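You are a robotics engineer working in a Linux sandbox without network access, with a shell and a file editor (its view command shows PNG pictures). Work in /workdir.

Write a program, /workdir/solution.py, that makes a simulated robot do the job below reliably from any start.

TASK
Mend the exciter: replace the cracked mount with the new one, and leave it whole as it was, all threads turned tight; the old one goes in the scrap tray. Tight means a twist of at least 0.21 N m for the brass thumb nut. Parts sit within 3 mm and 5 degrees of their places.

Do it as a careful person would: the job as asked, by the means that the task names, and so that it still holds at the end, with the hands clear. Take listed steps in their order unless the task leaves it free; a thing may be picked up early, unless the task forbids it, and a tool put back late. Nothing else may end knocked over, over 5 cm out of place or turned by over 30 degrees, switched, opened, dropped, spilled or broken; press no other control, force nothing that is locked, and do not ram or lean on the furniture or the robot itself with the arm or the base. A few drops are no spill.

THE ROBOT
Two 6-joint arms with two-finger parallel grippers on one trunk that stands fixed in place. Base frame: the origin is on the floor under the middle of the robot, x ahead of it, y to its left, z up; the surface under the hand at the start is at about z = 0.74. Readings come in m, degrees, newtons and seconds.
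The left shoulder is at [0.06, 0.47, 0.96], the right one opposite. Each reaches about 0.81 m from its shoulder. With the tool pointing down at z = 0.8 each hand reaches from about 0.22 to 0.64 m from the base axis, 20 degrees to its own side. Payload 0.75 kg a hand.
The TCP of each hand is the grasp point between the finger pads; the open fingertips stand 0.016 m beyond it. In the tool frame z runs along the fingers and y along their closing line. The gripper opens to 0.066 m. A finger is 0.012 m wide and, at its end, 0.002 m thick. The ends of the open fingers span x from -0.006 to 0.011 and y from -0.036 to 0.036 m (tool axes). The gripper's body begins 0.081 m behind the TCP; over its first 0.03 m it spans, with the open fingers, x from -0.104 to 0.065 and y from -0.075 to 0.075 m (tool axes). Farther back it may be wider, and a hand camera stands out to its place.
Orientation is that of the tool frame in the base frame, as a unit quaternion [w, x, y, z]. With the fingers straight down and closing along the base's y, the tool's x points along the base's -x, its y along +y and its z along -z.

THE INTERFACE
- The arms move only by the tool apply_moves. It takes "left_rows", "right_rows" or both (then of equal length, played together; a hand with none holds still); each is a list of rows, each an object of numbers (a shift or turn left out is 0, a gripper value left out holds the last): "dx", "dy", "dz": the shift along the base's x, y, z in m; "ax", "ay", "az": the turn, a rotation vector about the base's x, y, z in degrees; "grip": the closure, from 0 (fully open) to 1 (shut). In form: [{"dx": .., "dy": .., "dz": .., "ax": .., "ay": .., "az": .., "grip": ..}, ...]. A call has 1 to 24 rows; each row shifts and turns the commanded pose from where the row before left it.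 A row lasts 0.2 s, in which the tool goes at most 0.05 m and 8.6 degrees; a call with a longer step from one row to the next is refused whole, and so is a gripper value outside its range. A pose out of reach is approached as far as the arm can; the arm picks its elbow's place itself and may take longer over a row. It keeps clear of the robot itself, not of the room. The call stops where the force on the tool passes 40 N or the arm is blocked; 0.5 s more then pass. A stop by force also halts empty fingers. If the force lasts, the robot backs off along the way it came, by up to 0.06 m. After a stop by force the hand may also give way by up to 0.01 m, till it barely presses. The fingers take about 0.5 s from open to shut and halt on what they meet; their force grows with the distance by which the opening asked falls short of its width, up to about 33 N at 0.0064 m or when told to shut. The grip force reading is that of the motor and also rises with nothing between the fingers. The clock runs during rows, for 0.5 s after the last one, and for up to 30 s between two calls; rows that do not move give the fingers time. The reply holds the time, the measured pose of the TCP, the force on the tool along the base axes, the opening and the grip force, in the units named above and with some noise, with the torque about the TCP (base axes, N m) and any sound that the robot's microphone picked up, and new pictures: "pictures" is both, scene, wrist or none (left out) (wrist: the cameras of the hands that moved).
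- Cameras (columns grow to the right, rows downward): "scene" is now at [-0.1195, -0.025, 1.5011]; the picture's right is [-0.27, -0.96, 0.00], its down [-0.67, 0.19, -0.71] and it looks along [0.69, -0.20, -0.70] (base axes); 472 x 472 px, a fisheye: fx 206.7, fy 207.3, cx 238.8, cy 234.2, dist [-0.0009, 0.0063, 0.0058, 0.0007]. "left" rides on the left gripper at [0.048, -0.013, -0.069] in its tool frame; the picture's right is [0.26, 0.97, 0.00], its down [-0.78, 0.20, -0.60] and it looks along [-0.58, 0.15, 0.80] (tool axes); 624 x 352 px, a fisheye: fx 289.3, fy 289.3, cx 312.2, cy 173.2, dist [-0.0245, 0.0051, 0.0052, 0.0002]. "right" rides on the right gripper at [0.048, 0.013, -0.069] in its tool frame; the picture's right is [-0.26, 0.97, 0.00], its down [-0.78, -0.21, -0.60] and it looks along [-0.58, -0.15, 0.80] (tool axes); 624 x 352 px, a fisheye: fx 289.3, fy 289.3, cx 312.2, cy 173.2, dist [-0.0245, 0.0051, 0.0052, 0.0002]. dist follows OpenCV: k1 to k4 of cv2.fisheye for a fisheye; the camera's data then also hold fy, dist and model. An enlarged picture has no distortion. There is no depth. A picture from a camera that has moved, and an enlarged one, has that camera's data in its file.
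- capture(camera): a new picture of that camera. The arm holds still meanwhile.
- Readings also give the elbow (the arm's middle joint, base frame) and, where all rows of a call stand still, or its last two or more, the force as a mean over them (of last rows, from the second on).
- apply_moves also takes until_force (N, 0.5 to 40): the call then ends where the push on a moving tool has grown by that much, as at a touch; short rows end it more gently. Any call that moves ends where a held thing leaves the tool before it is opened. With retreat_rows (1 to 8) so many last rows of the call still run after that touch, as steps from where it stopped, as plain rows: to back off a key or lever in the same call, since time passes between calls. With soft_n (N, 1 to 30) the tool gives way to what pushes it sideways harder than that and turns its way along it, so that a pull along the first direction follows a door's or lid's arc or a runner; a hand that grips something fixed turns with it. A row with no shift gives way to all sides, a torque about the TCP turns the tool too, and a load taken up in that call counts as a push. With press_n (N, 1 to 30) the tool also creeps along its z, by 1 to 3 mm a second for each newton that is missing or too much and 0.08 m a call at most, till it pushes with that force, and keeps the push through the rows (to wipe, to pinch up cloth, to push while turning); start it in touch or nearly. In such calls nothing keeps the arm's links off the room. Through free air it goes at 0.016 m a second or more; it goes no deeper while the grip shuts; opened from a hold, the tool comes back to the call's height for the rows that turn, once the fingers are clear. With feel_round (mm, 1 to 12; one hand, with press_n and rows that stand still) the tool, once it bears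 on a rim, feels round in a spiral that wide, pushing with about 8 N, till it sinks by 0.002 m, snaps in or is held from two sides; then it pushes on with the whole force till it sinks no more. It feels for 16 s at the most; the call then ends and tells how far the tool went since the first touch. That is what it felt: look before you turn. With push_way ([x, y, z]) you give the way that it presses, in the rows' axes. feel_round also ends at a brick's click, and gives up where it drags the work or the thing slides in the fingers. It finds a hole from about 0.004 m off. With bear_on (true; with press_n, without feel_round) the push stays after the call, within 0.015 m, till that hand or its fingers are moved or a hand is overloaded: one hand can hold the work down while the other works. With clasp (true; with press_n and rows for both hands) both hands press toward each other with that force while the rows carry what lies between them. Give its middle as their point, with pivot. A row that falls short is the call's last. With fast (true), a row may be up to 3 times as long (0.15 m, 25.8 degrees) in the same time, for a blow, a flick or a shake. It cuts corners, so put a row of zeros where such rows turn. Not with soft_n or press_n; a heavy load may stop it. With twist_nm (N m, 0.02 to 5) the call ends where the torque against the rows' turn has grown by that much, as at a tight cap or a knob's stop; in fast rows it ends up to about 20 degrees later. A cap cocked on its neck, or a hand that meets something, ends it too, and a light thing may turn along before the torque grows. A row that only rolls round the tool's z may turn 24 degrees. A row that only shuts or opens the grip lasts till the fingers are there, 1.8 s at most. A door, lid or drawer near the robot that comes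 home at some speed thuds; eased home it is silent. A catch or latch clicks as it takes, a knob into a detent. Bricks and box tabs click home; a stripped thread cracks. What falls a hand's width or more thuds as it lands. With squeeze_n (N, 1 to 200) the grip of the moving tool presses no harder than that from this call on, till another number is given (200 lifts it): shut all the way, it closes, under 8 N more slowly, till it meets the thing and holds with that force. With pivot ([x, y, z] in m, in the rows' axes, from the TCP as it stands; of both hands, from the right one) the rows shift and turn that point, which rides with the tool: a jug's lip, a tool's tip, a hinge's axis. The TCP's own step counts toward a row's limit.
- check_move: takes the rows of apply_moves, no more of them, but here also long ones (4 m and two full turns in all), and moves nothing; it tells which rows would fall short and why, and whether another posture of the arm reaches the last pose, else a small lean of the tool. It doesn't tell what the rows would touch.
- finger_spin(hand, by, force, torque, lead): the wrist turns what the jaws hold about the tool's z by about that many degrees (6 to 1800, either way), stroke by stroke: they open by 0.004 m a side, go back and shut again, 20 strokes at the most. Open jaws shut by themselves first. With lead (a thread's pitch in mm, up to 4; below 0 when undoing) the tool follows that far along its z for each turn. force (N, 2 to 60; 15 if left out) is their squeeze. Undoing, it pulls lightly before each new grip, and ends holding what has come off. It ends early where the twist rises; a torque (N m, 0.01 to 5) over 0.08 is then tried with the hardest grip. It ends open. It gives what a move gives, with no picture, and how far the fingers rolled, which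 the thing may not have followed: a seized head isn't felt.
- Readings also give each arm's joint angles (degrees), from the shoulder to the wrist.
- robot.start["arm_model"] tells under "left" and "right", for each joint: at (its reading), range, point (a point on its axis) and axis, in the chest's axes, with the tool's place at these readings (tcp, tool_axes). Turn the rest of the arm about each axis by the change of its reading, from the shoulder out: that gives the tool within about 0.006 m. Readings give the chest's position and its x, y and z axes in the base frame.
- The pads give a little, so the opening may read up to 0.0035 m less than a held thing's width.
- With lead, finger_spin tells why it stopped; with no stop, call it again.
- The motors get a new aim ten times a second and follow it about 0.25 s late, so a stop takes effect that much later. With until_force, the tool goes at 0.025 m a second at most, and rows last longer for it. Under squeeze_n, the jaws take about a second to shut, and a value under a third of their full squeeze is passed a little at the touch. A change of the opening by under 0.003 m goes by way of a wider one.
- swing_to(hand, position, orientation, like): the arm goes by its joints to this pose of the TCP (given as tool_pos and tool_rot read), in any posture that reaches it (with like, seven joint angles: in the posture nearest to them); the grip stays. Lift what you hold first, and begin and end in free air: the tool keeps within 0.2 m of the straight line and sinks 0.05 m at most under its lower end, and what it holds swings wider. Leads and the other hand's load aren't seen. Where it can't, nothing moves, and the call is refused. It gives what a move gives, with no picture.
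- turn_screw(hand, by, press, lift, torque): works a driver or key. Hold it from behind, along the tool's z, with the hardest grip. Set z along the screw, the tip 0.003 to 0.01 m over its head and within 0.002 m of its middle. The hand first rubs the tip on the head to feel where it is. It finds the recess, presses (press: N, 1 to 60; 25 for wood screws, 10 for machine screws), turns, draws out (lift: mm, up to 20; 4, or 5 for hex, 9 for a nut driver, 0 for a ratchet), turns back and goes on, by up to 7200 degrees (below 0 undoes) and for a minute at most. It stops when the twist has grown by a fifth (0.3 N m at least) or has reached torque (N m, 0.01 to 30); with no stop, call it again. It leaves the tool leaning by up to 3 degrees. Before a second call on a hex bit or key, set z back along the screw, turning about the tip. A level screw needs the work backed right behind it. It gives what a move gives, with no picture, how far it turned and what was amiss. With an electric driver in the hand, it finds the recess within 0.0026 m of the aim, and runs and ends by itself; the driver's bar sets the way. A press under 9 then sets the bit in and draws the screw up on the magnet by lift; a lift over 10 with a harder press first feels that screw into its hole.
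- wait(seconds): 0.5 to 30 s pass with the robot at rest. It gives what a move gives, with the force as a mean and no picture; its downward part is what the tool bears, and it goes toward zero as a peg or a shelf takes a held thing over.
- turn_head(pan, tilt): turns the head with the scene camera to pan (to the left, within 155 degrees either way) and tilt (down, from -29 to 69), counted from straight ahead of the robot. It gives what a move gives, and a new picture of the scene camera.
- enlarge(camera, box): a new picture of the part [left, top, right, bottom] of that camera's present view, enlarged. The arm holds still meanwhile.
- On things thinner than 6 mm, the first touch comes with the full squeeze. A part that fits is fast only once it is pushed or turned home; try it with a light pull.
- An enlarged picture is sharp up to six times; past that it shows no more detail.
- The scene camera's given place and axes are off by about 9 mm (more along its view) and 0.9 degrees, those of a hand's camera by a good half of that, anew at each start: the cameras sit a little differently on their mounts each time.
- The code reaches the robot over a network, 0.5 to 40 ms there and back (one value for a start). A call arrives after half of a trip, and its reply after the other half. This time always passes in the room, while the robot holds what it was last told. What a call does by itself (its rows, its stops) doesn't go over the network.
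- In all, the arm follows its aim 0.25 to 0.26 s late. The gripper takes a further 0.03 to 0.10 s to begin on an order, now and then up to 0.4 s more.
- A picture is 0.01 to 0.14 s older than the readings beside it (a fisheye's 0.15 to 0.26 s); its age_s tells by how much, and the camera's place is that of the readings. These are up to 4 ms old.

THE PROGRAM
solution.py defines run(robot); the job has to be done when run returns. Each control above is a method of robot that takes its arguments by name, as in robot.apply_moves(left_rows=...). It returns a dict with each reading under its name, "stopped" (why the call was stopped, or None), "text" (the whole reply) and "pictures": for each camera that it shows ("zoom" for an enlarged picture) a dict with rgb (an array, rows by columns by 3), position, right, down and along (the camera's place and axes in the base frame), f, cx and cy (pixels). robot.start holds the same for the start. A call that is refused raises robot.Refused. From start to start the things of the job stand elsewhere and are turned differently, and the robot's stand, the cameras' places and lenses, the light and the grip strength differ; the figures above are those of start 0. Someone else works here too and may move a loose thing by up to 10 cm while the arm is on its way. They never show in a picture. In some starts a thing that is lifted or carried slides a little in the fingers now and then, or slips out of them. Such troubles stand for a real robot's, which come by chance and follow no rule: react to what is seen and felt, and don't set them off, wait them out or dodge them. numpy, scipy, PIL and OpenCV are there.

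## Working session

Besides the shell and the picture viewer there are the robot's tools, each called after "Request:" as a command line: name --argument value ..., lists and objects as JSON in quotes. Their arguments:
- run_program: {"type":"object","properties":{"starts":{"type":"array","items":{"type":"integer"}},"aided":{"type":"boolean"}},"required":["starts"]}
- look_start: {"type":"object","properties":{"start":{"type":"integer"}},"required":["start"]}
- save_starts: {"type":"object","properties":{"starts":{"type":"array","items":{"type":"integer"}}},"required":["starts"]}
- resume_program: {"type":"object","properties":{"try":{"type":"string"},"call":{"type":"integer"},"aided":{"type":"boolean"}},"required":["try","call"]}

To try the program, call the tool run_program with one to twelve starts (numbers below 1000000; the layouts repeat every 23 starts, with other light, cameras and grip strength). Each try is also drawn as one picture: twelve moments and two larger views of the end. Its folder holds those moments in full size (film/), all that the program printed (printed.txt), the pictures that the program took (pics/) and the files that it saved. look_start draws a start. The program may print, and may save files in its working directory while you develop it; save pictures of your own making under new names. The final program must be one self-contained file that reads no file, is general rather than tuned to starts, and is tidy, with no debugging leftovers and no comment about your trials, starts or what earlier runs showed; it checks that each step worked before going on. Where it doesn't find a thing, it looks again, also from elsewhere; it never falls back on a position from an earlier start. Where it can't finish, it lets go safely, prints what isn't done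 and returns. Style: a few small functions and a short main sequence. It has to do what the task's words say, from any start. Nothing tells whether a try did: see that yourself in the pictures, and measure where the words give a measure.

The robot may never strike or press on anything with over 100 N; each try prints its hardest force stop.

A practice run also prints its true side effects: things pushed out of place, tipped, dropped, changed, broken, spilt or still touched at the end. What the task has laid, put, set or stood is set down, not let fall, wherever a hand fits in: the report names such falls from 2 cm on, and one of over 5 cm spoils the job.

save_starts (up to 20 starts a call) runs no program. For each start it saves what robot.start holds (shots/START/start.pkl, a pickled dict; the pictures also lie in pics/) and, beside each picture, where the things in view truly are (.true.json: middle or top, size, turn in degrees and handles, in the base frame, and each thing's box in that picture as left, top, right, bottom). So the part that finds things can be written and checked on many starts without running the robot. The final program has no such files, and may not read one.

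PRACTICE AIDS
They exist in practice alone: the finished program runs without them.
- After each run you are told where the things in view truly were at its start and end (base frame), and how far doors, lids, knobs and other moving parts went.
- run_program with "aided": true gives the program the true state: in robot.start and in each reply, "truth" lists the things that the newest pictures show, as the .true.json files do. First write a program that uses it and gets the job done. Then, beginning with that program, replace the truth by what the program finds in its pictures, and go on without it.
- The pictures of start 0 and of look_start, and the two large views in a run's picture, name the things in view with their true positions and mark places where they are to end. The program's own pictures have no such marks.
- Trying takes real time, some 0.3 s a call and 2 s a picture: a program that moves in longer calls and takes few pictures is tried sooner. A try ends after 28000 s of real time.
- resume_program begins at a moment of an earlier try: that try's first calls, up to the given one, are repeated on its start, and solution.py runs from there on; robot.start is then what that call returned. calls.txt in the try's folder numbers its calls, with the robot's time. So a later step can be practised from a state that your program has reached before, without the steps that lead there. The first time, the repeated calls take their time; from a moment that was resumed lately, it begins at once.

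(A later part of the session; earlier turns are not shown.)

```bash
cd /workdir/dev; cat p7_work.py; cat dbg.py
```

```text
# ---------------------------------------------------------------- carrying

FIRM, GENTLE = 200, 9


def reach_for(scene, hand, part, goal):
    """Lower the open fingers round a part, to the pose that goal() gives once it has been seen from close by."""
    hand.grip(WIDTH[part.kind] + ROOM, squeeze_n=FIRM)
    above = 0.038 if part.kind == "platform" else 0.018 if tilt_of(part.frame()) < 45 else 0.032
    scene.travel(hand, raised(goal(), above) @ pose((0, 0, -0.03)))
    scene.watch(hand, part.on or part)
    hand.move(raised(goal(), above))
    scene.watch(hand, part.on or part)
    hand.settle(goal(), 0.002, 1)
    hand.move(goal(), pace=0.008)
    hand.settle(goal(), 0.0012, 0.002)
    st(hand, 'at')  # DBG


def grips(hand, part):
    return -0.008 < hand.gap - WIDTH[part.kind] < 0.003


def squeeze_for(scene, part):
    """A small part binds on its stud unless the fingers let it find its own way."""
    return GENTLE if part.kind in ROUND and scene.stud_under(part) is not None else FIRM


def take(scene, part, end):
    """Pick a part up so that it can be put at a frame. Gives the plan for that."""
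    way = plan(scene, part, part.frame(), end)
    note('PLAN', part.name, end[:3, 3] * 1e3, way.cost, way.hand and way.hand.side, *way[2:])  # DBG
    if way.cost > 500:
        raise Trouble(f"the {part.name} is out of reach")
    hand = scene.use(way.hand)
    reach_for(scene, hand, part, lambda: tool_at(grip_point(part, part.frame()), way.take, way.lean))
    hand.play([0, hand.order, hand.order], squeeze_n=squeeze_for(scene, part))
    st(hand, 'shut')  # DBG
    if not grips(hand, part):
        raise scene.lose(part)
    part.set(part.frame(), hand)
    hand.load = LOAD.copy() if part.kind == "platform" else None
    hand.move(raised(hand.frame(), CLEAR - part.frame()[2, 3]), pace=0.012)
    hand.play([hand.order], squeeze_n=FIRM)
    st(hand, 'lifted')  # DBG
    scene.watch(hand, part)
    if part.frame()[2, 3] < STUD_TOP + 0.004:
        raise Trouble(f"the {part.name} does not come up")
    return way


def holding(part, frame, heading):
    """The tool's pose that holds a part at a frame.

    A round part is turned to suit the hand's heading, and is left aslant where the hand cannot lean far enough.
    """
    tool = inv(part.place)
    if part.kind == "platform":
        return frame @ tool
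    upright = pose(axes=turn([0, 0, 90 - heading_of(tool[:3, 1])]))
    lean = heading_of((upright @ tool)[[2, 0], 2] * [-1, 1])
    aslant = pose(axes=turn([0, 0, heading]) @ turn([0, lean - np.clip(lean, *LEANS), 0])) @ upright
    return landed(part, aslant, frame[:3, 3]) @ tool


def let_go(hand, part):
    hand.load = None
    hand.relax()
    hand.grip(WIDTH[part.kind] + ROOM, squeeze_n=FIRM)
    hand.move(raised(hand.frame(), 0.045 if part.kind == "platform" else 0.035), pace=0.01)


def put(scene, part, place, heading):
    """Set the part in the hand down at a place on the board or in the tray."""
    hand = part.on
    if place.on:
        scene.travel(hand, raised(holding(part, place.frame(), heading), 0.06))
        scene.watch(hand, place.on, part)
        hand.move(raised(holding(part, place.frame(), heading), 0.02))
    else:
        scene.travel(hand, raised(holding(part, place.frame(), heading), 0.02))
    scene.watch(hand, part)
    hand.move(raised(holding(part, place.frame(), heading), -0.004), pace=0.006, touching=True)
    st(hand, 'down'); note('  part', offset(part.frame(), place.frame())[:3] * 1e3, tilt_of(part.frame()))  # DBG
    if part.corners(part.frame())[:, 2].min() > place.frame()[2, 3] + 0.008:
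        raise Trouble(f"the {part.name} does not come down")
    aslant = tilt_of(part.frame()) > 12
    part.set(levelled(part.frame(), place.frame()[2, 3]), None)
    let_go(hand, part)
    view = scene.look(hand, part)
    shot(scene, view, 'put')  # DBG
    if aslant or not scene.locate(view, part):
        scene.lose(part, view)
        scene.find(part)


def shift(scene, part, place):
    put(scene, part, place, take(scene, part, place.frame()).put)


def stand_up(scene, part, onward):
    """Put a part on its foot, if it is not; from its head that takes two goes."""
    for _ in range(6):
        if tilt_of(part.frame()) < 8:
            return
        shift(scene, part, parking(scene, part, onward))
    raise Trouble(f"the {part.name} does not stand up")


def bring(scene, part, end):
    """Where no hand can carry a part to a frame in one go, take it halfway first."""
    for _ in range(2):
        stand_up(scene, part, end)
        if plan(scene, part, part.frame(), end).cost < 25:
            return
        shift(scene, part, parking(scene, part, end))


def over_stud(scene, y, height=STUD_TOP):
    return scene.bed.frame() @ pose((0, y, height))


def take_off(scene, part, y):
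    """Lay a part of the exciter aside on the board, leaving room there for the platform."""
    if part.kind == "nut" and part.on is scene.bed:
        unscrew(scene, part)
    kept = [parking(scene, scene.platform, over_stud(scene, 0))] if part is not scene.platform else []
    shift(scene, part, parking(scene, part, over_stud(scene, y), kept))
    stand_up(scene, part, over_stud(scene, y))


def in_tray(scene, part):
    middle = part.corners(inv(scene.tray.frame()) @ part.frame()).mean(0)
    return (np.abs(middle) < [0.04, 0.05, 0.03]).all()


def scrap(scene, part):
    place = Part(part.name, pose((0, 0, 0.004)), scene.tray)
    if tilt_of(part.frame()) < 8 or not in_tray(scene, part):
        bring(scene, part, place.frame())
        shift(scene, part, place)
    if not in_tray(scene, part):
        raise Trouble(f"the {part.name} is not in the tray")


def off_stud(scene, part, y, height):
    """How far a part is from a height on the stud at y."""
    where(scene, part.on, part, y)  # DBG
    return (inv(over_stud(scene, y, height)) @ part.frame())[:3, 3]


def slip_on(scene, part, y, heading):
    """Get the part in the hand over the tip of the stud. The platform hides the studs, so look from aside first."""
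    hand = part.on

    def goal(above):
        return holding(part, over_stud(scene, y, STUD_TOP + above), heading)

    aside = 0.5 * offset(hand.frame(), goal(0.022)) * (part.kind == "platform") * [1, 1, 0, 1, 1, 1]
    for _ in range(5):
        scene.travel(hand, nudged(goal(0.022), aside))
        scene.watch(hand, scene.bed, part)
        if aside.any():
            hand.move(goal(0.022))
        hand.move(goal(0.006))
        scene.watch(hand, scene.bed, part)
        hand.settle(goal(0.004), 0.0008, 0.003)
        off_stud(scene, part, y, STUD_TOP)  # DBG
        hand.feel(goal(0), 600 * (part.kind == "platform"))
        scene.watch(hand, scene.bed, part)
        miss = off_stud(scene, part, y, STUD_TOP)
        if miss[2] < -0.0025 and norm(miss[:2]) < 0.003:
            return
    raise Trouble(f"the {part.name} does not go on")


def slide_down(scene, part, y, heading, seat):
    hand = part.on
    hand.play([hand.order], squeeze_n=squeeze_for(scene, part))
    for _ in range(3):
        hand.move(holding(part, over_stud(scene, y, seat - 0.004), heading), pace=0.006, touching=True)
        scene.watch(hand, scene.bed, part)
        if norm(off_stud(scene, part, y, seat)) < 0.004:
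            return
    raise Trouble(f"the {part.name} does not go down")


def put_on(scene, part, y):
    """Put a part on the stud at y, or the platform on both."""
    seat = SEATS[part.kind] + THREAD * (part.kind == "nut")
    bring(scene, part, over_stud(scene, y))
    way = take(scene, part, over_stud(scene, y))
    slip_on(scene, part, y, way.put)
    slide_down(scene, part, y, way.put, seat)
    part.place, part.on = pose((0, y, seat)), scene.bed
    let_go(way.hand, part)
    if abs(gauge(scene, way.hand, part) - seat) > 0.003:
        raise scene.lose(part)
    if part.kind != "nut":
        part.place = pose((0, y, seat))


def gauge(scene, hand, part):
    """Measure how high a part sits on its stud."""
    view, y = scene.look(hand, part, pushed=True), scene.stud_under(part)
    scene.locate(view, scene.bed, FLAT, part)
    if not scene.locate(view, part, UPRIGHT) or part.place[2, 3] < SEATS[part.kind] - 0.004:
        shot(scene, view, 'lost')  # DBG
        raise scene.lose(part, view)
    part.place = pose((0, y, part.place[2, 3]))
    note('  GAUGE', part.name, (part.place[2, 3] - SEATS[part.kind]) * 1e3); shot(scene, view, 'gauge')  # DBG
    return part.place[2, 3]


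# ---------------------------------------------------------------- the thumb nuts

THREAD = 0.007
SEATING, TIGHT, AMPLE = 0.12, 0.26, 0.33


def nut_pose(scene, hand, nut, swing=0):
    """The hand on a nut, leaning no more than its reach asks."""
    point = over_stud(scene, scene.stud_under(nut), (SEATS["nut"] + nut.place[2, 3]) / 2 + 0.007)[:3, 3]
    low, bearing = point * [1, 1, 0] + [0, 0, 0.07], hand.bearing(point)
    lean = next((lean for lean in range(35) if hand.stretch(tool_at(low, bearing, lean)) < 0.56 + lean / 1500), 35)
    return tool_at(point, bearing + swing, lean) @ pose((0.001, 0, 0))


def reach_nut(scene, nut):
    hand = scene.use(min(scene.hands, key=lambda hand: hand.distance(nut.frame()[:3, 3])))
    reach_for(scene, hand, nut, lambda: nut_pose(scene, hand, nut))
    return hand


def wind(hand, goal):
    """Open the fingers and roll them round to a pose."""
    if not hand.synced:
        hand.grip(0.04)
        hand.sync()
    hand.play([0.04, hand.rolled(angles(inv(hand.frame()) @ goal)[2])])


def stroke(hand, goal, degrees, squeeze, pace=22, **stop):
    """Grip a nut and turn it, by pace degrees in a row. False if the turn was cut short."""
    start = goal @ pose(axes=turn([0, 0, -degrees / 2]))
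    wind(hand, start)
    hand.settle(start, 0.002, 0.0025)
    turns = np.linspace(0, degrees, int(abs(degrees) / pace) + 2)[1:]
    done = hand.play([0, *map(hand.rolled, turns)], squeeze_n=squeeze, **stop)
    st(hand, '  stroke'); truth(hand)  # DBG
    return done


def spin(scene, hand, nut, way, **options):
    """Run a nut a turn and a half along its thread with a light grip, down or up. False if it has got nowhere."""
    last, goal = nut.place[2, 3], nut_pose(scene, hand, nut)
    span = 100 if tilt_of(goal) > 164 else 72
    free = all(stroke(hand, goal, way * span, 11, **options) for _ in range(round(500 / span)))
    wind(hand, goal)
    return (last - gauge(scene, hand, nut)) * way > 0.0005 and free


def unscrew(scene, nut):
    hand = reach_nut(scene, nut)
    stroke(hand, nut_pose(scene, hand, nut), -50, FIRM, pace=8)
    for _ in range(14):
        near_end = nut.place[2, 3] > SEATS["nut"] + THREAD - 0.001
        if not spin(scene, hand, nut, -1) and near_end:
            return
    raise Trouble(f"the {nut.name} does not come undone")


def nip(scene, hand, nut):
    """Turn a nut on step by step with the hardest grip, the hand swinging round the stud. Gives the greatest twist.

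    The fingers slip over the nut's corners, so the swing is long enough to meet a flat.
    """
    start, twist = nut_pose(scene, hand, nut, 20), 0
    wind(hand, start)
    hand.move(start)
    hand.settle(start, 0.0012, 0.002)
    hand.play([0, hand.order, hand.order], squeeze_n=FIRM)
    st(hand, '  gripped'); truth(hand)  # DBG
    for swing in range(15, -21, -5):
        if twist < AMPLE and grips(hand, nut):
            hand.move(nut_pose(scene, hand, nut, swing), pace=0.008, touching=True)
            twist = max(twist, -hand.reading[:3, 2] @ hand.reply[f"{hand.side}_ft_torque"])
            st(hand, '  nipped %.2f' % (-hand.reading[:3, 2] @ hand.reply[f"{hand.side}_ft_torque"])); truth(hand)  # DBG
    note('NIP', twist)  # DBG
    hand.grip(WIDTH["nut"] + ROOM)
    return twist


def tighten(scene, nut):
    """Run a nut down, slowly at the end, and nip it up until the twist is ample, or is twice enough."""
    hand, twist = reach_nut(scene, nut), 0
    for _ in range(20):
        careful = dict(pace=8, twist_nm=SEATING) if nut.place[2, 3] < SEATS["nut"] + 0.003 else {}
        if spin(scene, hand, nut, 1, **careful) or nut.place[2, 3] > SEATS["nut"] + 0.0015:
            continue
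        twist, before = nip(scene, hand, nut), twist
        if twist > AMPLE or min(twist, before) > TIGHT:
            let_go(hand, nut)
            return gauge(scene, hand, nut)
    raise Trouble(f"the {nut.name} does not get tight")


# ---------------------------------------------------------------- the job

def release(scene):
    """Set down what is held, let go of all else and lift the hands."""
    for hand in scene.hands:
        part = scene.held(hand)
        if part and grips(hand, part):
            hand.play([hand.order], squeeze_n=squeeze_for(scene, part))
            put(scene, part, parking(scene, part, part.frame()), heading_of(hand.frame()[:3, 1]) - 90)
        elif part:
            part.set(part.frame(), None)
            scene.lose(part)
            hand.load = None
        if hand.frame()[2, 3] < CLEAR + 0.04:
            hand.grip(min(max(hand.gap + 0.01, 0.04), OPEN))
            hand.sync()
            hand.move(raised(hand.frame(), CLEAR + 0.05 - hand.frame()[2, 3]))


def attempt(scene, step, *things):
    """Do a step; where it fails, let go, seek what has been lost and try again."""
    trouble = None
    for _ in range(10):
        try:
            if trouble:
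                release(scene)
                for part in list(scene.missing):
                    scene.find(part)
            return step(scene, *things)
        except (Trouble, scene.robot.Refused) as error:
            trouble = error
            note('TROUBLE', step.__name__, str(error)); print('TROUBLE', step.__name__, str(error)[:90])  # DBG
    raise Trouble(trouble)


def steps(scene):
    """The job, step by step: what each one is, its function and what it works on."""
    yield "find the exciter", Scene.find_exciter
    for part in (scene.tray, scene.spare):
        yield f"find the {part.name}", Scene.find, part
    stacks = list(zip(STUDS.values(), scene.nuts, scene.bushes))
    for y, nut, bush in stacks[::-1]:
        yield f"take off the {nut.name}", take_off, nut, y
        yield f"take off the {bush.name}", take_off, bush, y
    yield "take off the platform", take_off, scene.platform, 0
    yield "find the cracked mount", Scene.find_cracked
    yield "put the cracked mount in the tray", scrap, scene.cracked
    yield "put on the new mount", put_on, scene.spare, STUDS[scene.cracked.name.split()[0]]
    yield "put on the platform", put_on, scene.platform, 0
    for y, nut, bush in stacks:
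        yield f"put on the {bush.name}", put_on, bush, y
        yield f"put on the {nut.name}", put_on, nut, y
        yield f"tighten the {nut.name}", tighten, nut


import pickle, os, time
np.set_printoptions(precision=4, suppress=True, linewidth=170)
MM = np.array([1e3, 1e3, 1e3, 1, 1, 1])
def fmt(a):
    if isinstance(a, np.ndarray): return '['+' '.join('%.1f' % x for x in a.ravel())+']'
    return '%.2f' % a if isinstance(a, float) else str(a)
_out = open('notes.txt', 'w', buffering=1)
def note(*a): _out.write(' '.join(map(fmt, a))+'\n')
class Log:
    def __init__(s, robot): s.r = robot; s.log = []; s.start = robot.start; s.Refused = robot.Refused
    def __getattr__(s, name):
        if name.startswith('__'): raise AttributeError(name)
        def f(**kw):
            out = getattr(s.r, name)(**kw)
            rec = {k: v for k, v in out.items() if k != 'pictures'}
            rec['pictures'] = {c: {a: b for a, b in p.items() if a != 'rgb'} for c, p in (out.get('pictures') or {}).items()}
            s.log.append((name, kw, rec))
            return out
        return f
    def save(s): pickle.dump(s.log, open('log.pkl', 'wb'))
def extra(o): return [l[:110] for l in o['text'].split('\n') if not l.startswith(('left', 'right', 'chest', 'head', 'clock', 'stops so far'))]
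def st(h, tag=''):
    o = h.reply; note(tag, h.side[0], 'tip', carry(h.frame(), TIP)*1e3, 'z', h.frame()[:2, 2]*57.3, 'F', np.array(o[h.side+'_contact_force']), 'Tz', o[h.side+'_ft_torque'][2], 'gap', h.gap*1e3, o[h.side+'_gripper_force'], 'q6 %.1f t %.1f' % (h.joints[5], o['clock']), extra(o) or '')
def truth(hand):
    T = hand.reply.get('truth') or []
    bed = [t for t in T if t['name'] == 'exciter bed']; nut = sorted([t for t in T if t['name'] == 'brass thumb nut'], key=lambda t: norm(np.array(t['centre']) - carry(hand.reading, TIP)))
    if bed and nut: note('     TRUE bed', np.array(bed[0]['centre'][:2]) * 1e3, bed[0]['yaw'], 'nut', nut[0]['centre'][2] * 1e3, (nut[0]['yaw'] - bed[0]['yaw']) % 360)
def where(scene, hand, part, y):
    local = inv(scene.bed.frame()) @ part.frame(); o = hand.reply
    line = ('  WHERE', (local[:3, 3] - [0, y, STUD_TOP])*1e3, local[:2, 2]*57.3, heading_of(local[:2, 0]), 'F', np.array(o[hand.side+'_contact_force']), 'gap', hand.gap*1e3, o['clock'])
    if o['clock'] != where.last: note(*line)
    where.last = o['clock']
where.last = 0
def shot(scene, v, tag):
    shot.n += 1; im = v.rgb[..., ::-1].copy(); note('  shot', shot.n)
    P, _ = v.contour([p.thing() for p in scene.parts], v.screens, spacing=5.0)
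    for u in v.project(carry(inv(v.pose), P)): cv2.circle(im, tuple(int(x) for x in u*16), 10, (0, 0, 255), -1, cv2.LINE_AA, 4)
    cv2.imwrite(f's{shot.n:03}_{tag}.jpg', im, [cv2.IMWRITE_JPEG_QUALITY, 92])
shot.n = 0
def named(scene): return {p.name: p for p in scene.parts + [scene.tray, scene.spare]} | {h.side: h for h in scene.hands}
def dump(scene, k, result):
    N = named(scene); key = lambda o: next((n for n in N if N[n] is o), None)
    pickle.dump(dict(hands=[{a: b for a, b in h.__dict__.items() if a != 'robot'} | {'reply': {a: b for a, b in h.reply.items() if a != 'pictures'}} for h in scene.hands], parts={n: (p.place, key(p.on)) for n, p in N.items() if isinstance(p, Part)},
                     known=[p.name for p in scene.parts], head=scene.head, wide=scene.wide.__dict__ | {'lab': 0, 'slopes': 0, 'field': 0}, k=k, result=key(result)), open(f'ck{k:02}.ck', 'wb'))
    note('CHECKPOINT', k, 'calls', len(scene.robot.log), 't', scene.robot.log[-1][2].get('clock'))
def undump(scene, D):
    N = named(scene)
    for h, d in zip(scene.hands, D['hands']): h.__dict__.update(d); h.read(scene.robot.start) if 'left_tool_pos' in scene.robot.start else 0
    for n, (place, on) in D['parts'].items(): N[n].place, N[n].on = place, N.get(on)
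    scene.parts = [N[n] for n in D['known']]; scene.head = D['head']; scene.wide = View.__new__(View); scene.wide.__dict__.update(D['wide'])
    return N.get(D['result'])
def run(robot):
    import traceback
    r = Log(robot); D = None; words = 'start'
    if RESUME: D = pickle.load(open(RESUME, 'rb')); r.start = dict(pickle.load(open('/workdir/shots/0/start.pkl', 'rb')), **robot.start)
    scene = Scene(r); k = 0
    try:
        if D: undump(scene, D); scene.cracked = scene.mounts[0]
        if 'experiment' in globals(): words = 'experiment'; experiment(scene)
        for k, (words, *step) in enumerate(steps(scene), 1):
            if D and k <= globals().get('DONE', D['k']): continue
            if k > STOP: break
            note('STEP', k, words); attempt(scene, *step); dump(scene, k, None)
        scene.clear(); print('all done')
    except Exception as e:
        print('FAILED', words, traceback.format_exc()[-250:]); note(traceback.format_exc())
    finally:
        r.save()
```

```bash
cd /workdir/runs; ls | tail -15; cat feels.py; python feels.py 036_* | head -120
```

```text
034_start12
034_start13
034_start3
035_start10
035_start13
036_start1
036_start13
036_start14
036_start16
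036_start19
036_start2
036_start33
036_start4
036_start7
036_start9cat: feels.py: No such file or directory
python3.13: can't open file '/workdir/runs/feels.py': [Errno 2] No such file or directory
```

```bash
cd /workdir/runs; for r in 036_start4 036_start16; do echo == $r; awk '/STEP 12/,/STEP 13/' $r/notes.txt | grep -v '^look\|shot\|settle' | cut -c1-220 | head -70; done
```

```text
== 036_start4
STEP 12 put on the platform
PLAN platform [2.4 0.8 79.1] 12.55 left 25 -75.39 -90.98
   mv l - short [0.0 0.1 0.1 0.1 -0.2 -0.0] ways [-1.0 -1.0] dq [-3.1 -3.2] q3 61 sag [-1.7 -0.5 0.0] fr [1.4 0.3 0.2] miss [-0.3 -0.3 -1.1 -0.0 0.0 -0.0] 
   mv l - short [-0.0 0.0 -0.1 0.3 0.2 -0.1] ways [1.0 -1.0] dq [6.0 -8.4] q3 53 sag [-1.7 -0.5 0.0] fr [1.4 0.3 0.2] miss [-0.4 -0.4 0.4 -0.2 0.2 -0.0] 
   mv l S short [-0.0 0.3 0.3 0.2 -0.2 0.2] ways [0.0 1.0] dq [-0.3 4.1] q3 57 sag [-1.7 -0.4 -0.0] fr [1.4 0.4 0.3] miss [-0.9 -0.0 -4.0 0.3 2.1 0.3] 
  locate platform [0.2 -0.8 -0.1 -0.0 -0.0 -0.1] -> [102.3 168.6 -0.0] 0.85
   mv l - short [0.1 -0.3 0.4 0.0 -0.3 0.2] ways [1.0 -1.0] dq [5.8 -5.1] q3 52 sag [-1.8 -0.3 -0.1] fr [1.3 0.3 0.2] miss [-0.5 -0.9 1.1 -0.1 -0.1 0.2] 
  locate platform [0.2 -0.3 -0.1 -0.0 0.0 -0.0] -> [102.5 168.3 -0.2] 0.70
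   mv l - short [0.0 0.0 -0.2 0.0 0.1 0.3] ways [1.0 1.0] dq [3.1 1.5] q3 53 sag [-1.8 -0.4 -0.1] fr [1.3 0.3 0.2] miss [0.7 -0.8 1.3 -0.1 -0.0 0.2] 
at l tip [101.8 169.1 22.5] z [6.0 -23.4] F [-0.9 1.1 3.6] Tz -0.13 gap 56.20 0.00 q6 -66.7 t 937.2 
shut l tip [101.9 169.2 22.2] z [6.0 -23.4] F [2.4 0.2 7.3] Tz -0.18 gap 40.50 32.80 q6 -66.7 t 938.5 
   mv l - short [-0.0 -1.9 -1.0 0.3 0.8 0.2] ways [0.0 -1.0] dq [1.9 -21.2] q3 31 sag [-1.8 -0.4 -0.1] fr [1.3 0.3 0.2] miss [2.3 -1.7 26.1 -3.1 -7.1 -0.0] [0.0 -0.8 -0.9 0.1 0.3 0.1]
lifted l tip [97.8 171.7 106.5] z [-0.6 -20.5] F [13.1 -5.3 -12.7] Tz 0.09 gap 40.50 32.90 q6 -55.8 t 942.6 
  locate platform [-0.8 1.0 1.0 -0.5 0.6 0.2] -> [93.8 174.2 85.7] 0.73
   mv l S short [-0.0 -1.1 0.0 0.2 0.0 -0.0] ways [0.0 -1.0] dq [1.1 -4.6] q3 27 sag [-1.8 -0.4 -0.1] fr [1.3 0.3 0.2] miss [1.0 -0.9 11.9 -0.5 -0.8 -0.0] [0.0 -0.8 -0.9 0.1 0.3 0.1]
   mv l - short [-0.0 -0.4 0.6 0.2 -0.2 -0.2] ways [0.0 -1.0] dq [0.4 -2.7] q3 25 sag [-1.8 -0.4 -0.1] fr [1.3 0.3 0.2] miss [-0.8 0.4 0.4 -1.8 -2.6 -0.1] [-0.0 -0.8 -0.7 0.1 0.3 0.1]
   mv l - short [0.1 1.0 -0.9 0.0 0.4 0.1] ways [0.0 1.0] dq [-1.0 2.5] q3 26 sag [-1.8 -0.4 -0.1] fr [1.3 0.3 0.2] miss [-0.4 -0.6 -5.7 -1.6 -2.6 -0.0] [-0.0 -0.8 -1.0 0.1 0.5 0.1]
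  bed hidden
  locate platform [0.0 -0.2 0.0 -0.2 -0.0 -0.0] -> [46.5 89.7 106.7] 0.73
   mv l - short [0.1 1.2 -0.1 0.1 -0.2 0.0] ways [0.0 1.0] dq [-1.2 1.8] q3 29 sag [-1.8 -0.4 -0.1] fr [1.3 0.3 0.2] miss [-1.4 -1.0 -12.7 -0.1 0.1 -0.0] [0.0 -0.8 -1.1 0.1 0.4 0.2]
   mv l S short [-0.1 0.8 1.1 0.5 -0.6 -0.3] ways [0.0 1.0] dq [-0.8 4.4] q3 34 sag [-1.8 -0.4 -0.1] fr [1.3 0.3 0.2] miss [-1.8 2.0 -14.8 0.4 1.1 0.1] [0.0 -0.8 -0.7 0.1 0.2 0.0]
  bed hidden
  locate platform [0.2 -0.0 0.1 -0.2 -0.2 0.1] -> [6.0 -1.3 100.7] 0.74
  WHERE [0.6 -0.9 5.0] [-1.0 0.9] -0.09 F [10.0 -7.7 -2.4] gap 40.30 964.80
   feel 0 [0.2 -0.2 1.0 -0.9 -1.1 -0.3] [0.0 0.0] [15.5 -12.0 -1.1]
   feel 1 [-0.3 0.1 0.9 -0.9 -1.0 0.1] [-0.0 0.0] [18.7 -14.4 -0.2]
   feel 2 [-0.3 0.2 0.9 -0.8 -1.0 0.1] [0.0 -0.0] [16.6 -14.9 0.6]
   feel 3 [-0.3 0.4 1.0 -0.8 -1.0 0.1] [0.2 0.2] [16.2 -13.1 -1.5]
   feel 4 [-0.5 0.3 0.9 -0.8 -1.1 -0.1] [-0.5 -0.1] [16.0 -13.0 -0.9]
   feel 5 [-0.3 -0.0 0.9 -1.1 -1.1 0.1] [0.6 -0.4] [18.8 -13.4 0.7]
   feel 6 [-1.3 2.5 -0.2 -0.3 -0.7 0.5] [-0.3 1.0] [8.5 -8.4 -4.4]
   feel 7 [-1.7 1.3 -1.8 -0.8 -0.9 0.1] [-0.6 -1.1] [2.5 -1.7 -5.0]
   feel 8 [-1.2 1.5 -1.7 -1.1 -1.0 -0.3] [1.4 0.5] [10.8 -7.3 -2.4]
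   feel 9 [-1.4 1.5 -2.3 -1.1 -1.2 -0.4] [-1.6 0.7] [5.4 -4.5 -4.8]
   feel 10 [-0.8 0.9 -4.4 -0.9 -1.3 0.3] [0.8 -1.8] [7.7 -4.9 -3.7]
  bed hidden
  locate platform [-0.1 1.0 0.1 1.7 0.1 0.0] -> [2.5 2.1 74.6] 0.66
  WHERE [0.1 1.3 -4.4] [-1.3 -0.8] 0.32 F [7.5 -4.6 -4.1] gap 40.30 975.80
   mv l - short [0.3 2.1 0.5 -0.5 -0.7 -0.2] ways [1.0 0.0] dq [1.4 0.7] q3 42 sag [-1.8 -0.4 -0.1] fr [1.3 0.3 0.2] miss [-4.5 1.8 -26.1 1.6 1.1 -0.3] [0.0 -0.8 -0.7 0.1 0.2 0.0]
  bed hidden
  locate platform [-2.6 1.4 1.9 1.6 4.1 -0.3] -> [3.1 -0.4 62.4] 0.68
  WHERE [0.8 -1.2 -16.7] [2.8 -0.1] 0.20 F [-7.1 8.2 13.2] gap 39.80 981.20
   mv l S short [0.2 2.0 0.9 -0.3 -1.3 -0.7] ways [0.0 1.0] dq [-2.0 4.4] q3 47 sag [-1.8 -0.4 -0.1] fr [1.3 0.3 0.2] miss [-3.7 2.6 -27.0 0.8 -0.3 -0.4] [0.0 -0.8 -0.7 0.1 0.2 0.0]
  bed hidden
  locate platform [-1.8 0.7 1.1 1.0 2.7 -0.4] -> [5.0 -1.7 61.8] 0.72
  WHERE [2.8 -2.5 -17.2] [2.9 0.0] -0.02 F [3.2 1.2 10.4] gap 39.50 985.40
   mv l S short [0.2 1.9 1.2 -0.3 -1.4 -0.6] ways [0.0 1.0] dq [-1.9 4.1] q3 51 sag [-1.8 -0.4 -0.1] fr [1.3 0.3 0.2] miss [-4.2 2.9 -27.3 0.5 -0.6 -0.2] [0.0 -0.8 -0.7 0.1 0.2 0.0]
  bed hidden
  locate platform [-0.4 0.5 0.3 0.7 0.6 -0.1] -> [5.3 -1.9 61.7] 0.70
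  WHERE [3.1 -2.7 -17.4] [1.3 -0.1] 0.01 F [1.8 3.3 12.0] gap 39.50 989.50
TROUBLE put_on the platform does not go down
SPOT platform 11.47 [100.0 170.0] 15.00
   mv l - short [0.0 -0.9 0.5 0.1 -0.4 -0.2] ways [0.0 -1.0] dq [0.9 -10.5] q3 40 sag [-1.8 -0.4 -0.1] fr [1.3 0.3 0.2] miss [0.0 -0.7 7.1 -2.1 -2.6 -0.0] [0.0 -0.8 -0.4 0.2 0.0 -0.0]
   mv l - short [-0.0 -1.0 0.1 -0.1 0.2 0.2] ways [0.0 0.0] dq [1.0 -2.8] q3 37 sag [-1.8 -0.4 -0.1] fr [1.3 0.3 0.2] miss [-0.1 0.3 9.2 -4.6 -12.1 0.3] [0.0 -0.8 -0.4 0.2 0.0 -0.0]
   mv l - short [0.1 1.3 1.0 0.0 -0.6 -0.3] ways [0.0 1.0] dq [-1.3 15.7] q3 54 sag [-1.8 -0.4 -0.1] fr [1.3 0.3 0.2] miss [-5.9 2.2 -19.6 -1.1 -6.5 0.1] [0.1 -0.8 -0.0 0.2 -0.3 -0.2]
  locate platform [0.0 -0.2 -0.1 -0.3 0.0 -0.0] -> [99.5 171.0 40.2] 0.72
   mv l S short [-0.1 0.6 -0.2 -0.1 0.4 0.3] ways [0.0 1.0] dq [-0.6 10.2] q3 62 sag [-1.8 -0.4 -0.1] fr [1.3 0.3 0.2] miss [-1.6 1.1 -5.3 -0.0 -0.7 0.1] [0.1 -0.8 -0.0 0.2 -0.3 -0.2]
down l tip [104.0 167.7 19.8] z [13.6 -24.7] F [9.4 -3.8 -4.6] Tz -0.17 gap 39.50 32.70 q6 -72.5 t 1008.2 
  part [1.1 -1.0 1.3] 0.73
   mv l - short [0.0 0.1 0.3 -0.0 -0.2 0.1] ways [-1.0 -1.0] dq [-4.4 -1.1] q3 62 sag [-1.7 -0.3 -0.1] fr [1.3 0.3 0.2] miss [-1.2 0.2 -2.5 0.1 0.2 0.1] 
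  locate platform [3.5 -1.0 0.4 -0.0 0.0 -0.3] -> [104.7 168.0 0.4] 0.57
   mv l - short [0.0 0.2 -0.1 -0.0 -0.0 -0.3] ways [-1.0 -1.0] dq [-5.2 -5.2] q3 56 sag [-1.7 -0.3 -0.1] fr [1.3 0.3 0.2] miss [0.2 -0.4 -1.5 0.1 -0.1 -0.3] 
PLAN platform [2.4 0.8 79.1] 15.79 left 20 -75.40 -90.98
   mv l - short [-0.0 -0.1 0.1 0.1 0.0 -0.1] ways [1.0 -1.0] dq [11.9 -17.8] q3 39 sag [-1.7 -0.3 -0.1] fr [1.3 0.3 0.2] miss [-0.1 0.3 1.0 -0.1 -0.0 -0.1] 
   mv l S short [0.0 0.6 -0.5 0.1 0.2 0.1] ways [0.0 1.0] dq [-0.6 4.2] q3 42 sag [-1.7 -0.4 -0.1] fr [1.3 0.2 0.2] miss [0.1 -0.5 -3.1 0.2 0.8 0.1] 
  locate platform [-0.4 1.4 0.2 -0.0 0.0 -0.1] -> [104.2 169.4 0.6] 0.47
   mv l - short [0.1 0.4 -0.9 -0.2 0.5 0.4] ways [1.0 -1.0] dq [4.7 -2.9] q3 39 sag [-1.6 -0.7 0.1] fr [1.3 0.3 0.2] miss [0.5 -1.0 0.2 0.1 0.1 0.1] 
  locate platform [-0.1 1.5 0.2 -0.0 -0.0 0.4] -> [104.2 171.0 0.8] 0.43
  locate platform [-0.8 1.6 2.4 -0.0 -0.1 0.4] -> [103.5 171.0 3.0] 0.61
   mv l - short [0.0 -0.0 0.0 -0.1 -0.1 0.2] ways [1.0 1.0] dq [2.7 1.4] q3 41 sag [-1.6 -0.7 0.0] fr [1.3 0.3 0.2] miss [0.3 0.1 0.2 0.1 -0.0 0.2] 
== 036_start16
STEP 12 put on the platform
PLAN platform [3.3 0.2 79.3] 11.90 left 20 -75.25 -90.43
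   mv l - short [-0.0 0.3 -0.3 0.0 0.1 -0.2] ways [-1.0 -1.0] dq [-3.4 -2.5] q3 69 sag [-1.7 -0.4 -0.1] fr [1.4 0.3 0.2] miss [0.8 -0.2 -1.0 0.1 0.0 -0.2] 
   mv l - short [-0.0 -0.1 0.1 0.1 -0.2 -0.1] ways [1.0 -1.0] dq [8.3 -13.6] q3 56 sag [-1.7 -0.4 -0.2] fr [1.3 0.3 0.2] miss [0.5 -0.0 1.0 -0.1 -0.2 -0.0] 
   mv l S short [0.0 -0.0 0.3 -0.1 -0.2 0.0] ways [0.0 1.0] dq [0.0 3.6] q3 60 sag [-1.7 -0.3 -0.2] fr [1.3 0.3 0.2] miss [-0.9 0.1 -1.5 0.4 1.5 -0.0] 
  locate platform [0.2 -0.3 -0.3 -0.0 -0.0 -0.0] -> [103.7 198.1 -0.2] 0.83
   mv l - short [-0.1 -0.1 -0.1 -0.1 0.6 -0.0] ways [1.0 -1.0] dq [4.4 -2.4] q3 57 sag [-1.8 -0.3 -0.1] fr [1.3 0.3 0.2] miss [-1.0 0.8 1.5 0.1 0.3 -0.2] 
  locate platform [0.2 -0.0 -0.0 -0.0 -0.0 -0.1] -> [103.9 198.1 -0.2] 0.73
   mv l - short [0.0 0.1 -0.3 -0.1 0.2 0.2] ways [1.0 1.0] dq [3.1 1.4] q3 58 sag [-1.8 -0.4 -0.0] fr [1.3 0.3 0.2] miss [0.9 -0.3 0.9 0.0 -0.0 0.1] 
at l tip [103.0 198.3 22.9] z [4.9 -19.0] F [-3.1 1.1 2.2] Tz 0.00 gap 55.90 0.00 q6 -68.6 t 930.5 
shut l tip [103.3 198.4 22.5] z [5.0 -19.0] F [5.0 -0.2 7.0] Tz -0.15 gap 40.80 33.00 q6 -68.7 t 931.9 
   mv l - short [0.0 -0.3 -0.9 0.0 0.5 0.3] ways [0.0 -1.0] dq [0.3 -21.2] q3 36 sag [-1.8 -0.4 -0.0] fr [1.3 0.3 0.2] miss [1.4 -0.7 7.7 -2.0 -6.9 0.2] [0.0 -0.8 -0.9 0.0 0.2 0.1]
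lifted l tip [100.2 199.7 125.3] z [-1.6 -17.1] F [-2.1 0.0 -10.4] Tz 0.04 gap 40.80 33.30 q6 -59.3 t 936.0 
  locate platform [-0.6 -0.0 0.9 -0.4 0.8 0.3] -> [98.0 200.7 103.7] 0.72
   mv l - short [0.1 0.2 1.0 0.2 0.0 -0.3] ways [0.0 -1.0] dq [-0.2 -1.9] q3 36 sag [-1.8 -0.4 -0.0] fr [1.3 0.3 0.2] miss [-4.5 -0.2 -7.8 -1.6 -2.7 -0.4] [0.1 -0.8 -0.5 0.1 0.2 -0.0]
   mv l - short [-0.0 0.1 -0.8 0.3 0.5 0.2] ways [0.0 1.0] dq [-0.1 3.9] q3 38 sag [-1.8 -0.4 -0.0] fr [1.3 0.3 0.2] miss [0.4 -0.9 3.3 -2.2 -3.7 0.2] [0.1 -0.8 -0.8 0.1 0.4 0.1]
  bed hidden
  locate platform [-0.1 0.0 -0.0 0.0 0.1 -0.1] -> [48.1 102.7 98.4] 0.70
   mv l - short [0.0 0.3 0.3 0.3 0.0 -0.2] ways [0.0 0.0] dq [-0.3 -0.5] q3 39 sag [-1.8 -0.4 -0.0] fr [1.3 0.3 0.2] miss [-1.8 0.1 -4.8 -1.3 -1.3 -0.2] [0.1 -0.8 -0.8 0.2 0.4 -0.0]
   mv l - short [-0.0 -0.1 1.5 0.1 -1.3 0.0] ways [0.0 1.0] dq [0.1 2.5] q3 42 sag [-1.8 -0.4 -0.0] fr [1.3 0.3 0.2] miss [-0.7 0.9 -6.7 -1.0 -1.3 0.4] [0.1 -0.8 -0.4 0.2 0.0 0.0]
  bed hidden
  locate platform [0.0 0.2 0.1 0.1 -0.0 0.1] -> [3.6 0.1 92.8] 0.75
  WHERE [-1.4 1.2 3.5] [1.7 -1.1] 0.16 F [-3.6 2.6 -7.3] gap 40.80 954.20
   feel 0 [-0.2 0.7 -1.9 1.1 1.4 0.1] [0.0 0.0] [14.0 -11.2 -4.7]
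   feel 1 [-0.1 2.0 -7.6 1.3 1.4 0.2] [-0.0 0.0] [10.6 -9.1 -8.8]
  bed hidden
  locate platform [0.0 -1.1 -0.1 -1.7 -0.0 0.0] -> [0.9 2.6 71.9] 0.69
  WHERE [-2.4 2.4 -7.4] [1.6 0.3] -0.01 F [-4.2 2.9 -11.0] gap 40.80 956.80
   mv l S short [0.1 -0.1 -1.1 0.1 0.6 0.0] ways [0.0 -1.0] dq [0.1 -6.3] q3 38 sag [-1.8 -0.4 -0.0] fr [1.3 0.3 0.2] miss [0.8 -1.8 7.0 -1.0 -1.2 -0.2] [0.1 -0.8 -0.8 0.3 0.3 0.0]
   mv l - short [-0.1 -0.3 1.5 0.1 -0.6 0.5] ways [0.0 -1.0] dq [0.3 -3.0] q3 37 sag [-1.8 -0.4 -0.0] fr [1.3 0.3 0.2] miss [-2.3 1.5 -5.4 -1.3 -2.1 0.7] [0.0 -0.8 -0.4 0.3 0.0 0.2]
   mv l - short [-0.0 -0.1 0.9 0.1 -0.6 -0.2] ways [0.0 1.0] dq [0.1 1.7] q3 39 sag [-1.8 -0.4 -0.0] fr [1.3 0.3 0.2] miss [-1.0 0.6 -4.1 -1.5 -2.8 0.0] [0.0 -0.8 -0.0 0.3 -0.2 0.2]
  bed hidden
  locate platform [0.4 -2.9 -0.3 -4.8 -0.7 0.4] -> [51.1 97.7 104.5] 0.71
   mv l - short [0.1 0.3 -0.6 -0.3 0.3 -0.4] ways [1.0 -1.0] dq [1.6 -2.9] q3 34 sag [-1.8 -0.4 -0.0] fr [1.3 0.3 0.2] miss [0.9 -0.3 0.5 0.2 -0.4 -0.5] [0.1 -0.7 -0.3 0.1 -0.2 0.0]
   mv l S short [-0.0 0.2 -1.1 0.1 0.7 0.2] ways [0.0 1.0] dq [-0.2 4.0] q3 38 sag [-1.8 -0.4 -0.0] fr [1.3 0.3 0.2] miss [0.7 -0.9 3.8 -0.0 0.2 0.0] [0.1 -0.7 -0.7 0.1 0.1 0.1]
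  bed hidden
  locate platform [0.0 -0.2 0.1 -0.3 -0.1 -0.0] -> [2.2 0.8 82.6] 0.69
  WHERE [0.9 -0.6 6.8] [-0.8 0.6] 0.25 F [-0.3 0.1 -7.0] gap 40.60 976.10
   feel 0 [1.0 -0.8 4.1 -0.8 -1.1 0.3] [0.0 0.0] [6.6 -5.0 -2.5]
   feel 1 [0.8 -1.1 1.3 -1.0 -0.8 0.1] [-0.0 0.0] [17.1 -14.0 2.5]
   feel 2 [-1.7 1.1 0.9 -0.1 -0.3 0.0] [0.0 -0.0] [-10.2 9.5 -6.2]
   feel 3 [-0.4 0.3 1.6 -0.4 -0.9 -0.0] [0.2 0.2] [-1.5 0.4 -4.5]
   feel 4 [-1.4 0.6 0.3 -0.5 -0.4 -0.5] [-0.5 -0.1] [7.9 -7.1 -3.0]
   feel 5 [-0.5 1.0 -5.1 -0.4 -0.7 0.3] [0.6 -0.4] [13.8 -11.1 -4.7]
  bed hidden
  locate platform [-0.0 0.4 0.1 0.7 -0.0 -0.0] -> [3.1 1.2 74.3] 0.68
  WHERE [-0.3 1.0 -5.0] [-0.6 -0.3] 0.23 F [12.6 -11.7 -3.3] gap 40.60 982.80
   mv l - short [0.1 2.1 0.5 0.0 -0.9 -0.3] ways [1.0 1.0] dq [0.8 1.7] q3 43 sag [-1.8 -0.4 -0.0] fr [1.3 0.3 0.2] miss [-3.0 1.9 -24.4 1.1 1.2 -0.2] [0.1 -0.7 -0.7 0.1 0.1 0.1]
  bed hidden
  locate platform [-3.7 2.1 4.0 1.4 5.8 -0.4] -> [3.9 -0.3 62.8] 0.64
  WHERE [0.6 -0.5 -16.5] [4.7 -0.2] -0.16 F [-0.5 4.2 15.6] gap 39.30 988.40
   mv l - short [0.3 1.9 1.2 -0.5 -1.3 -0.5] ways [0.0 1.0] dq [-1.9 4.1] q3 48 sag [-1.8 -0.4 -0.0] fr [1.3 0.3 0.2] miss [-5.1 2.8 -27.3 -0.2 -1.5 -0.7] [0.1 -0.7 -0.7 0.1 0.1 0.1]
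  bed hidden
  locate platform [-1.7 0.3 1.4 -0.4 3.0 -0.7] -> [5.1 -2.1 63.0] 0.64
  WHERE [1.8 -2.3 -16.3] [4.2 -0.1] -0.05 F [2.6 0.6 12.3] gap 38.80 992.80
   mv l - short [0.1 2.2 0.8 -0.2 -1.0 -0.2] ways [0.0 1.0] dq [-2.2 4.7] q3 53 sag [-1.8 -0.4 -0.0] fr [1.3 0.3 0.2] miss [-4.3 3.6 -27.8 -0.1 -0.7 -0.2] [0.1 -0.7 -0.7 0.1 0.1 0.1]
  bed hidden
  locate platform [-0.9 0.2 0.7 -0.1 1.5 -0.4] -> [5.4 -3.1 62.9] 0.65
  WHERE [2.2 -3.3 -16.4] [2.0 -0.1] -0.25 F [-0.5 1.4 12.8] gap 39.10 996.90
TROUBLE put_on the platform does not go down
SPOT platform 12.31 [100.0 150.0] 30.00
   mv l - short [-0.0 -0.1 0.0 0.1 0.2 -0.2] ways [0.0 -1.0] dq [0.1 -9.5] q3 42 sag [-1.8 -0.4 -0.0] fr [1.3 0.3 0.2] miss [-0.5 0.4 0.8 -1.3 -1.4 -0.2] [0.1 -0.7 -0.7 0.1 0.2 0.0]
   mv l - short [0.1 -0.2 -0.1 -0.2 0.4 0.4] ways [0.0 0.0] dq [0.2 -0.7] q3 41 sag [-1.8 -0.4 -0.0] fr [1.3 0.3 0.2] miss [-1.2 0.5 1.6 -3.1 -6.4 0.3] [0.1 -0.7 -0.7 0.1 0.2 0.2]
   mv l - short [-0.1 0.2 0.7 -0.1 -0.5 -0.3] ways [0.0 1.0] dq [-0.2 17.6] q3 60 sag [-1.8 -0.4 -0.0] fr [1.3 0.3 0.2] miss [-1.4 2.3 -5.3 -0.4 -1.2 -0.2] [0.1 -0.7 -0.4 0.0 -0.0 0.1]
  locate platform [0.0 -0.0 -0.0 0.0 0.0 -0.0] -> [99.5 151.1 23.9] 0.71
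   mv l - short [-0.1 0.1 0.6 0.1 -0.4 -0.2] ways [1.0 1.0] dq [1.8 1.6] q3 61 sag [-1.8 -0.4 -0.0] fr [1.3 0.3 0.2] miss [-1.6 2.2 -4.8 0.2 0.3 -0.1] [0.1 -0.7 -0.4 0.0 -0.0 0.1]
down l tip [104.4 148.7 17.3] z [17.2 -7.1] F [1.0 0.0 3.8] Tz -0.09 gap 39.10 27.70 q6 -31.7 t 1015.3 
  part [1.8 -2.3 0.8] 0.34
   mv l - short [-0.0 0.6 -0.8 0.1 0.6 -0.2] ways [-1.0 -1.0] dq [-4.5 -0.7] q3 59 sag [-1.6 -0.6 0.1] fr [1.3 0.4 0.2] miss [0.5 -0.5 -1.8 0.1 0.3 -0.1] 
  locate platform [-0.5 1.0 0.2 -0.0 -0.0 0.0] -> [101.3 148.7 0.2] 0.73
```

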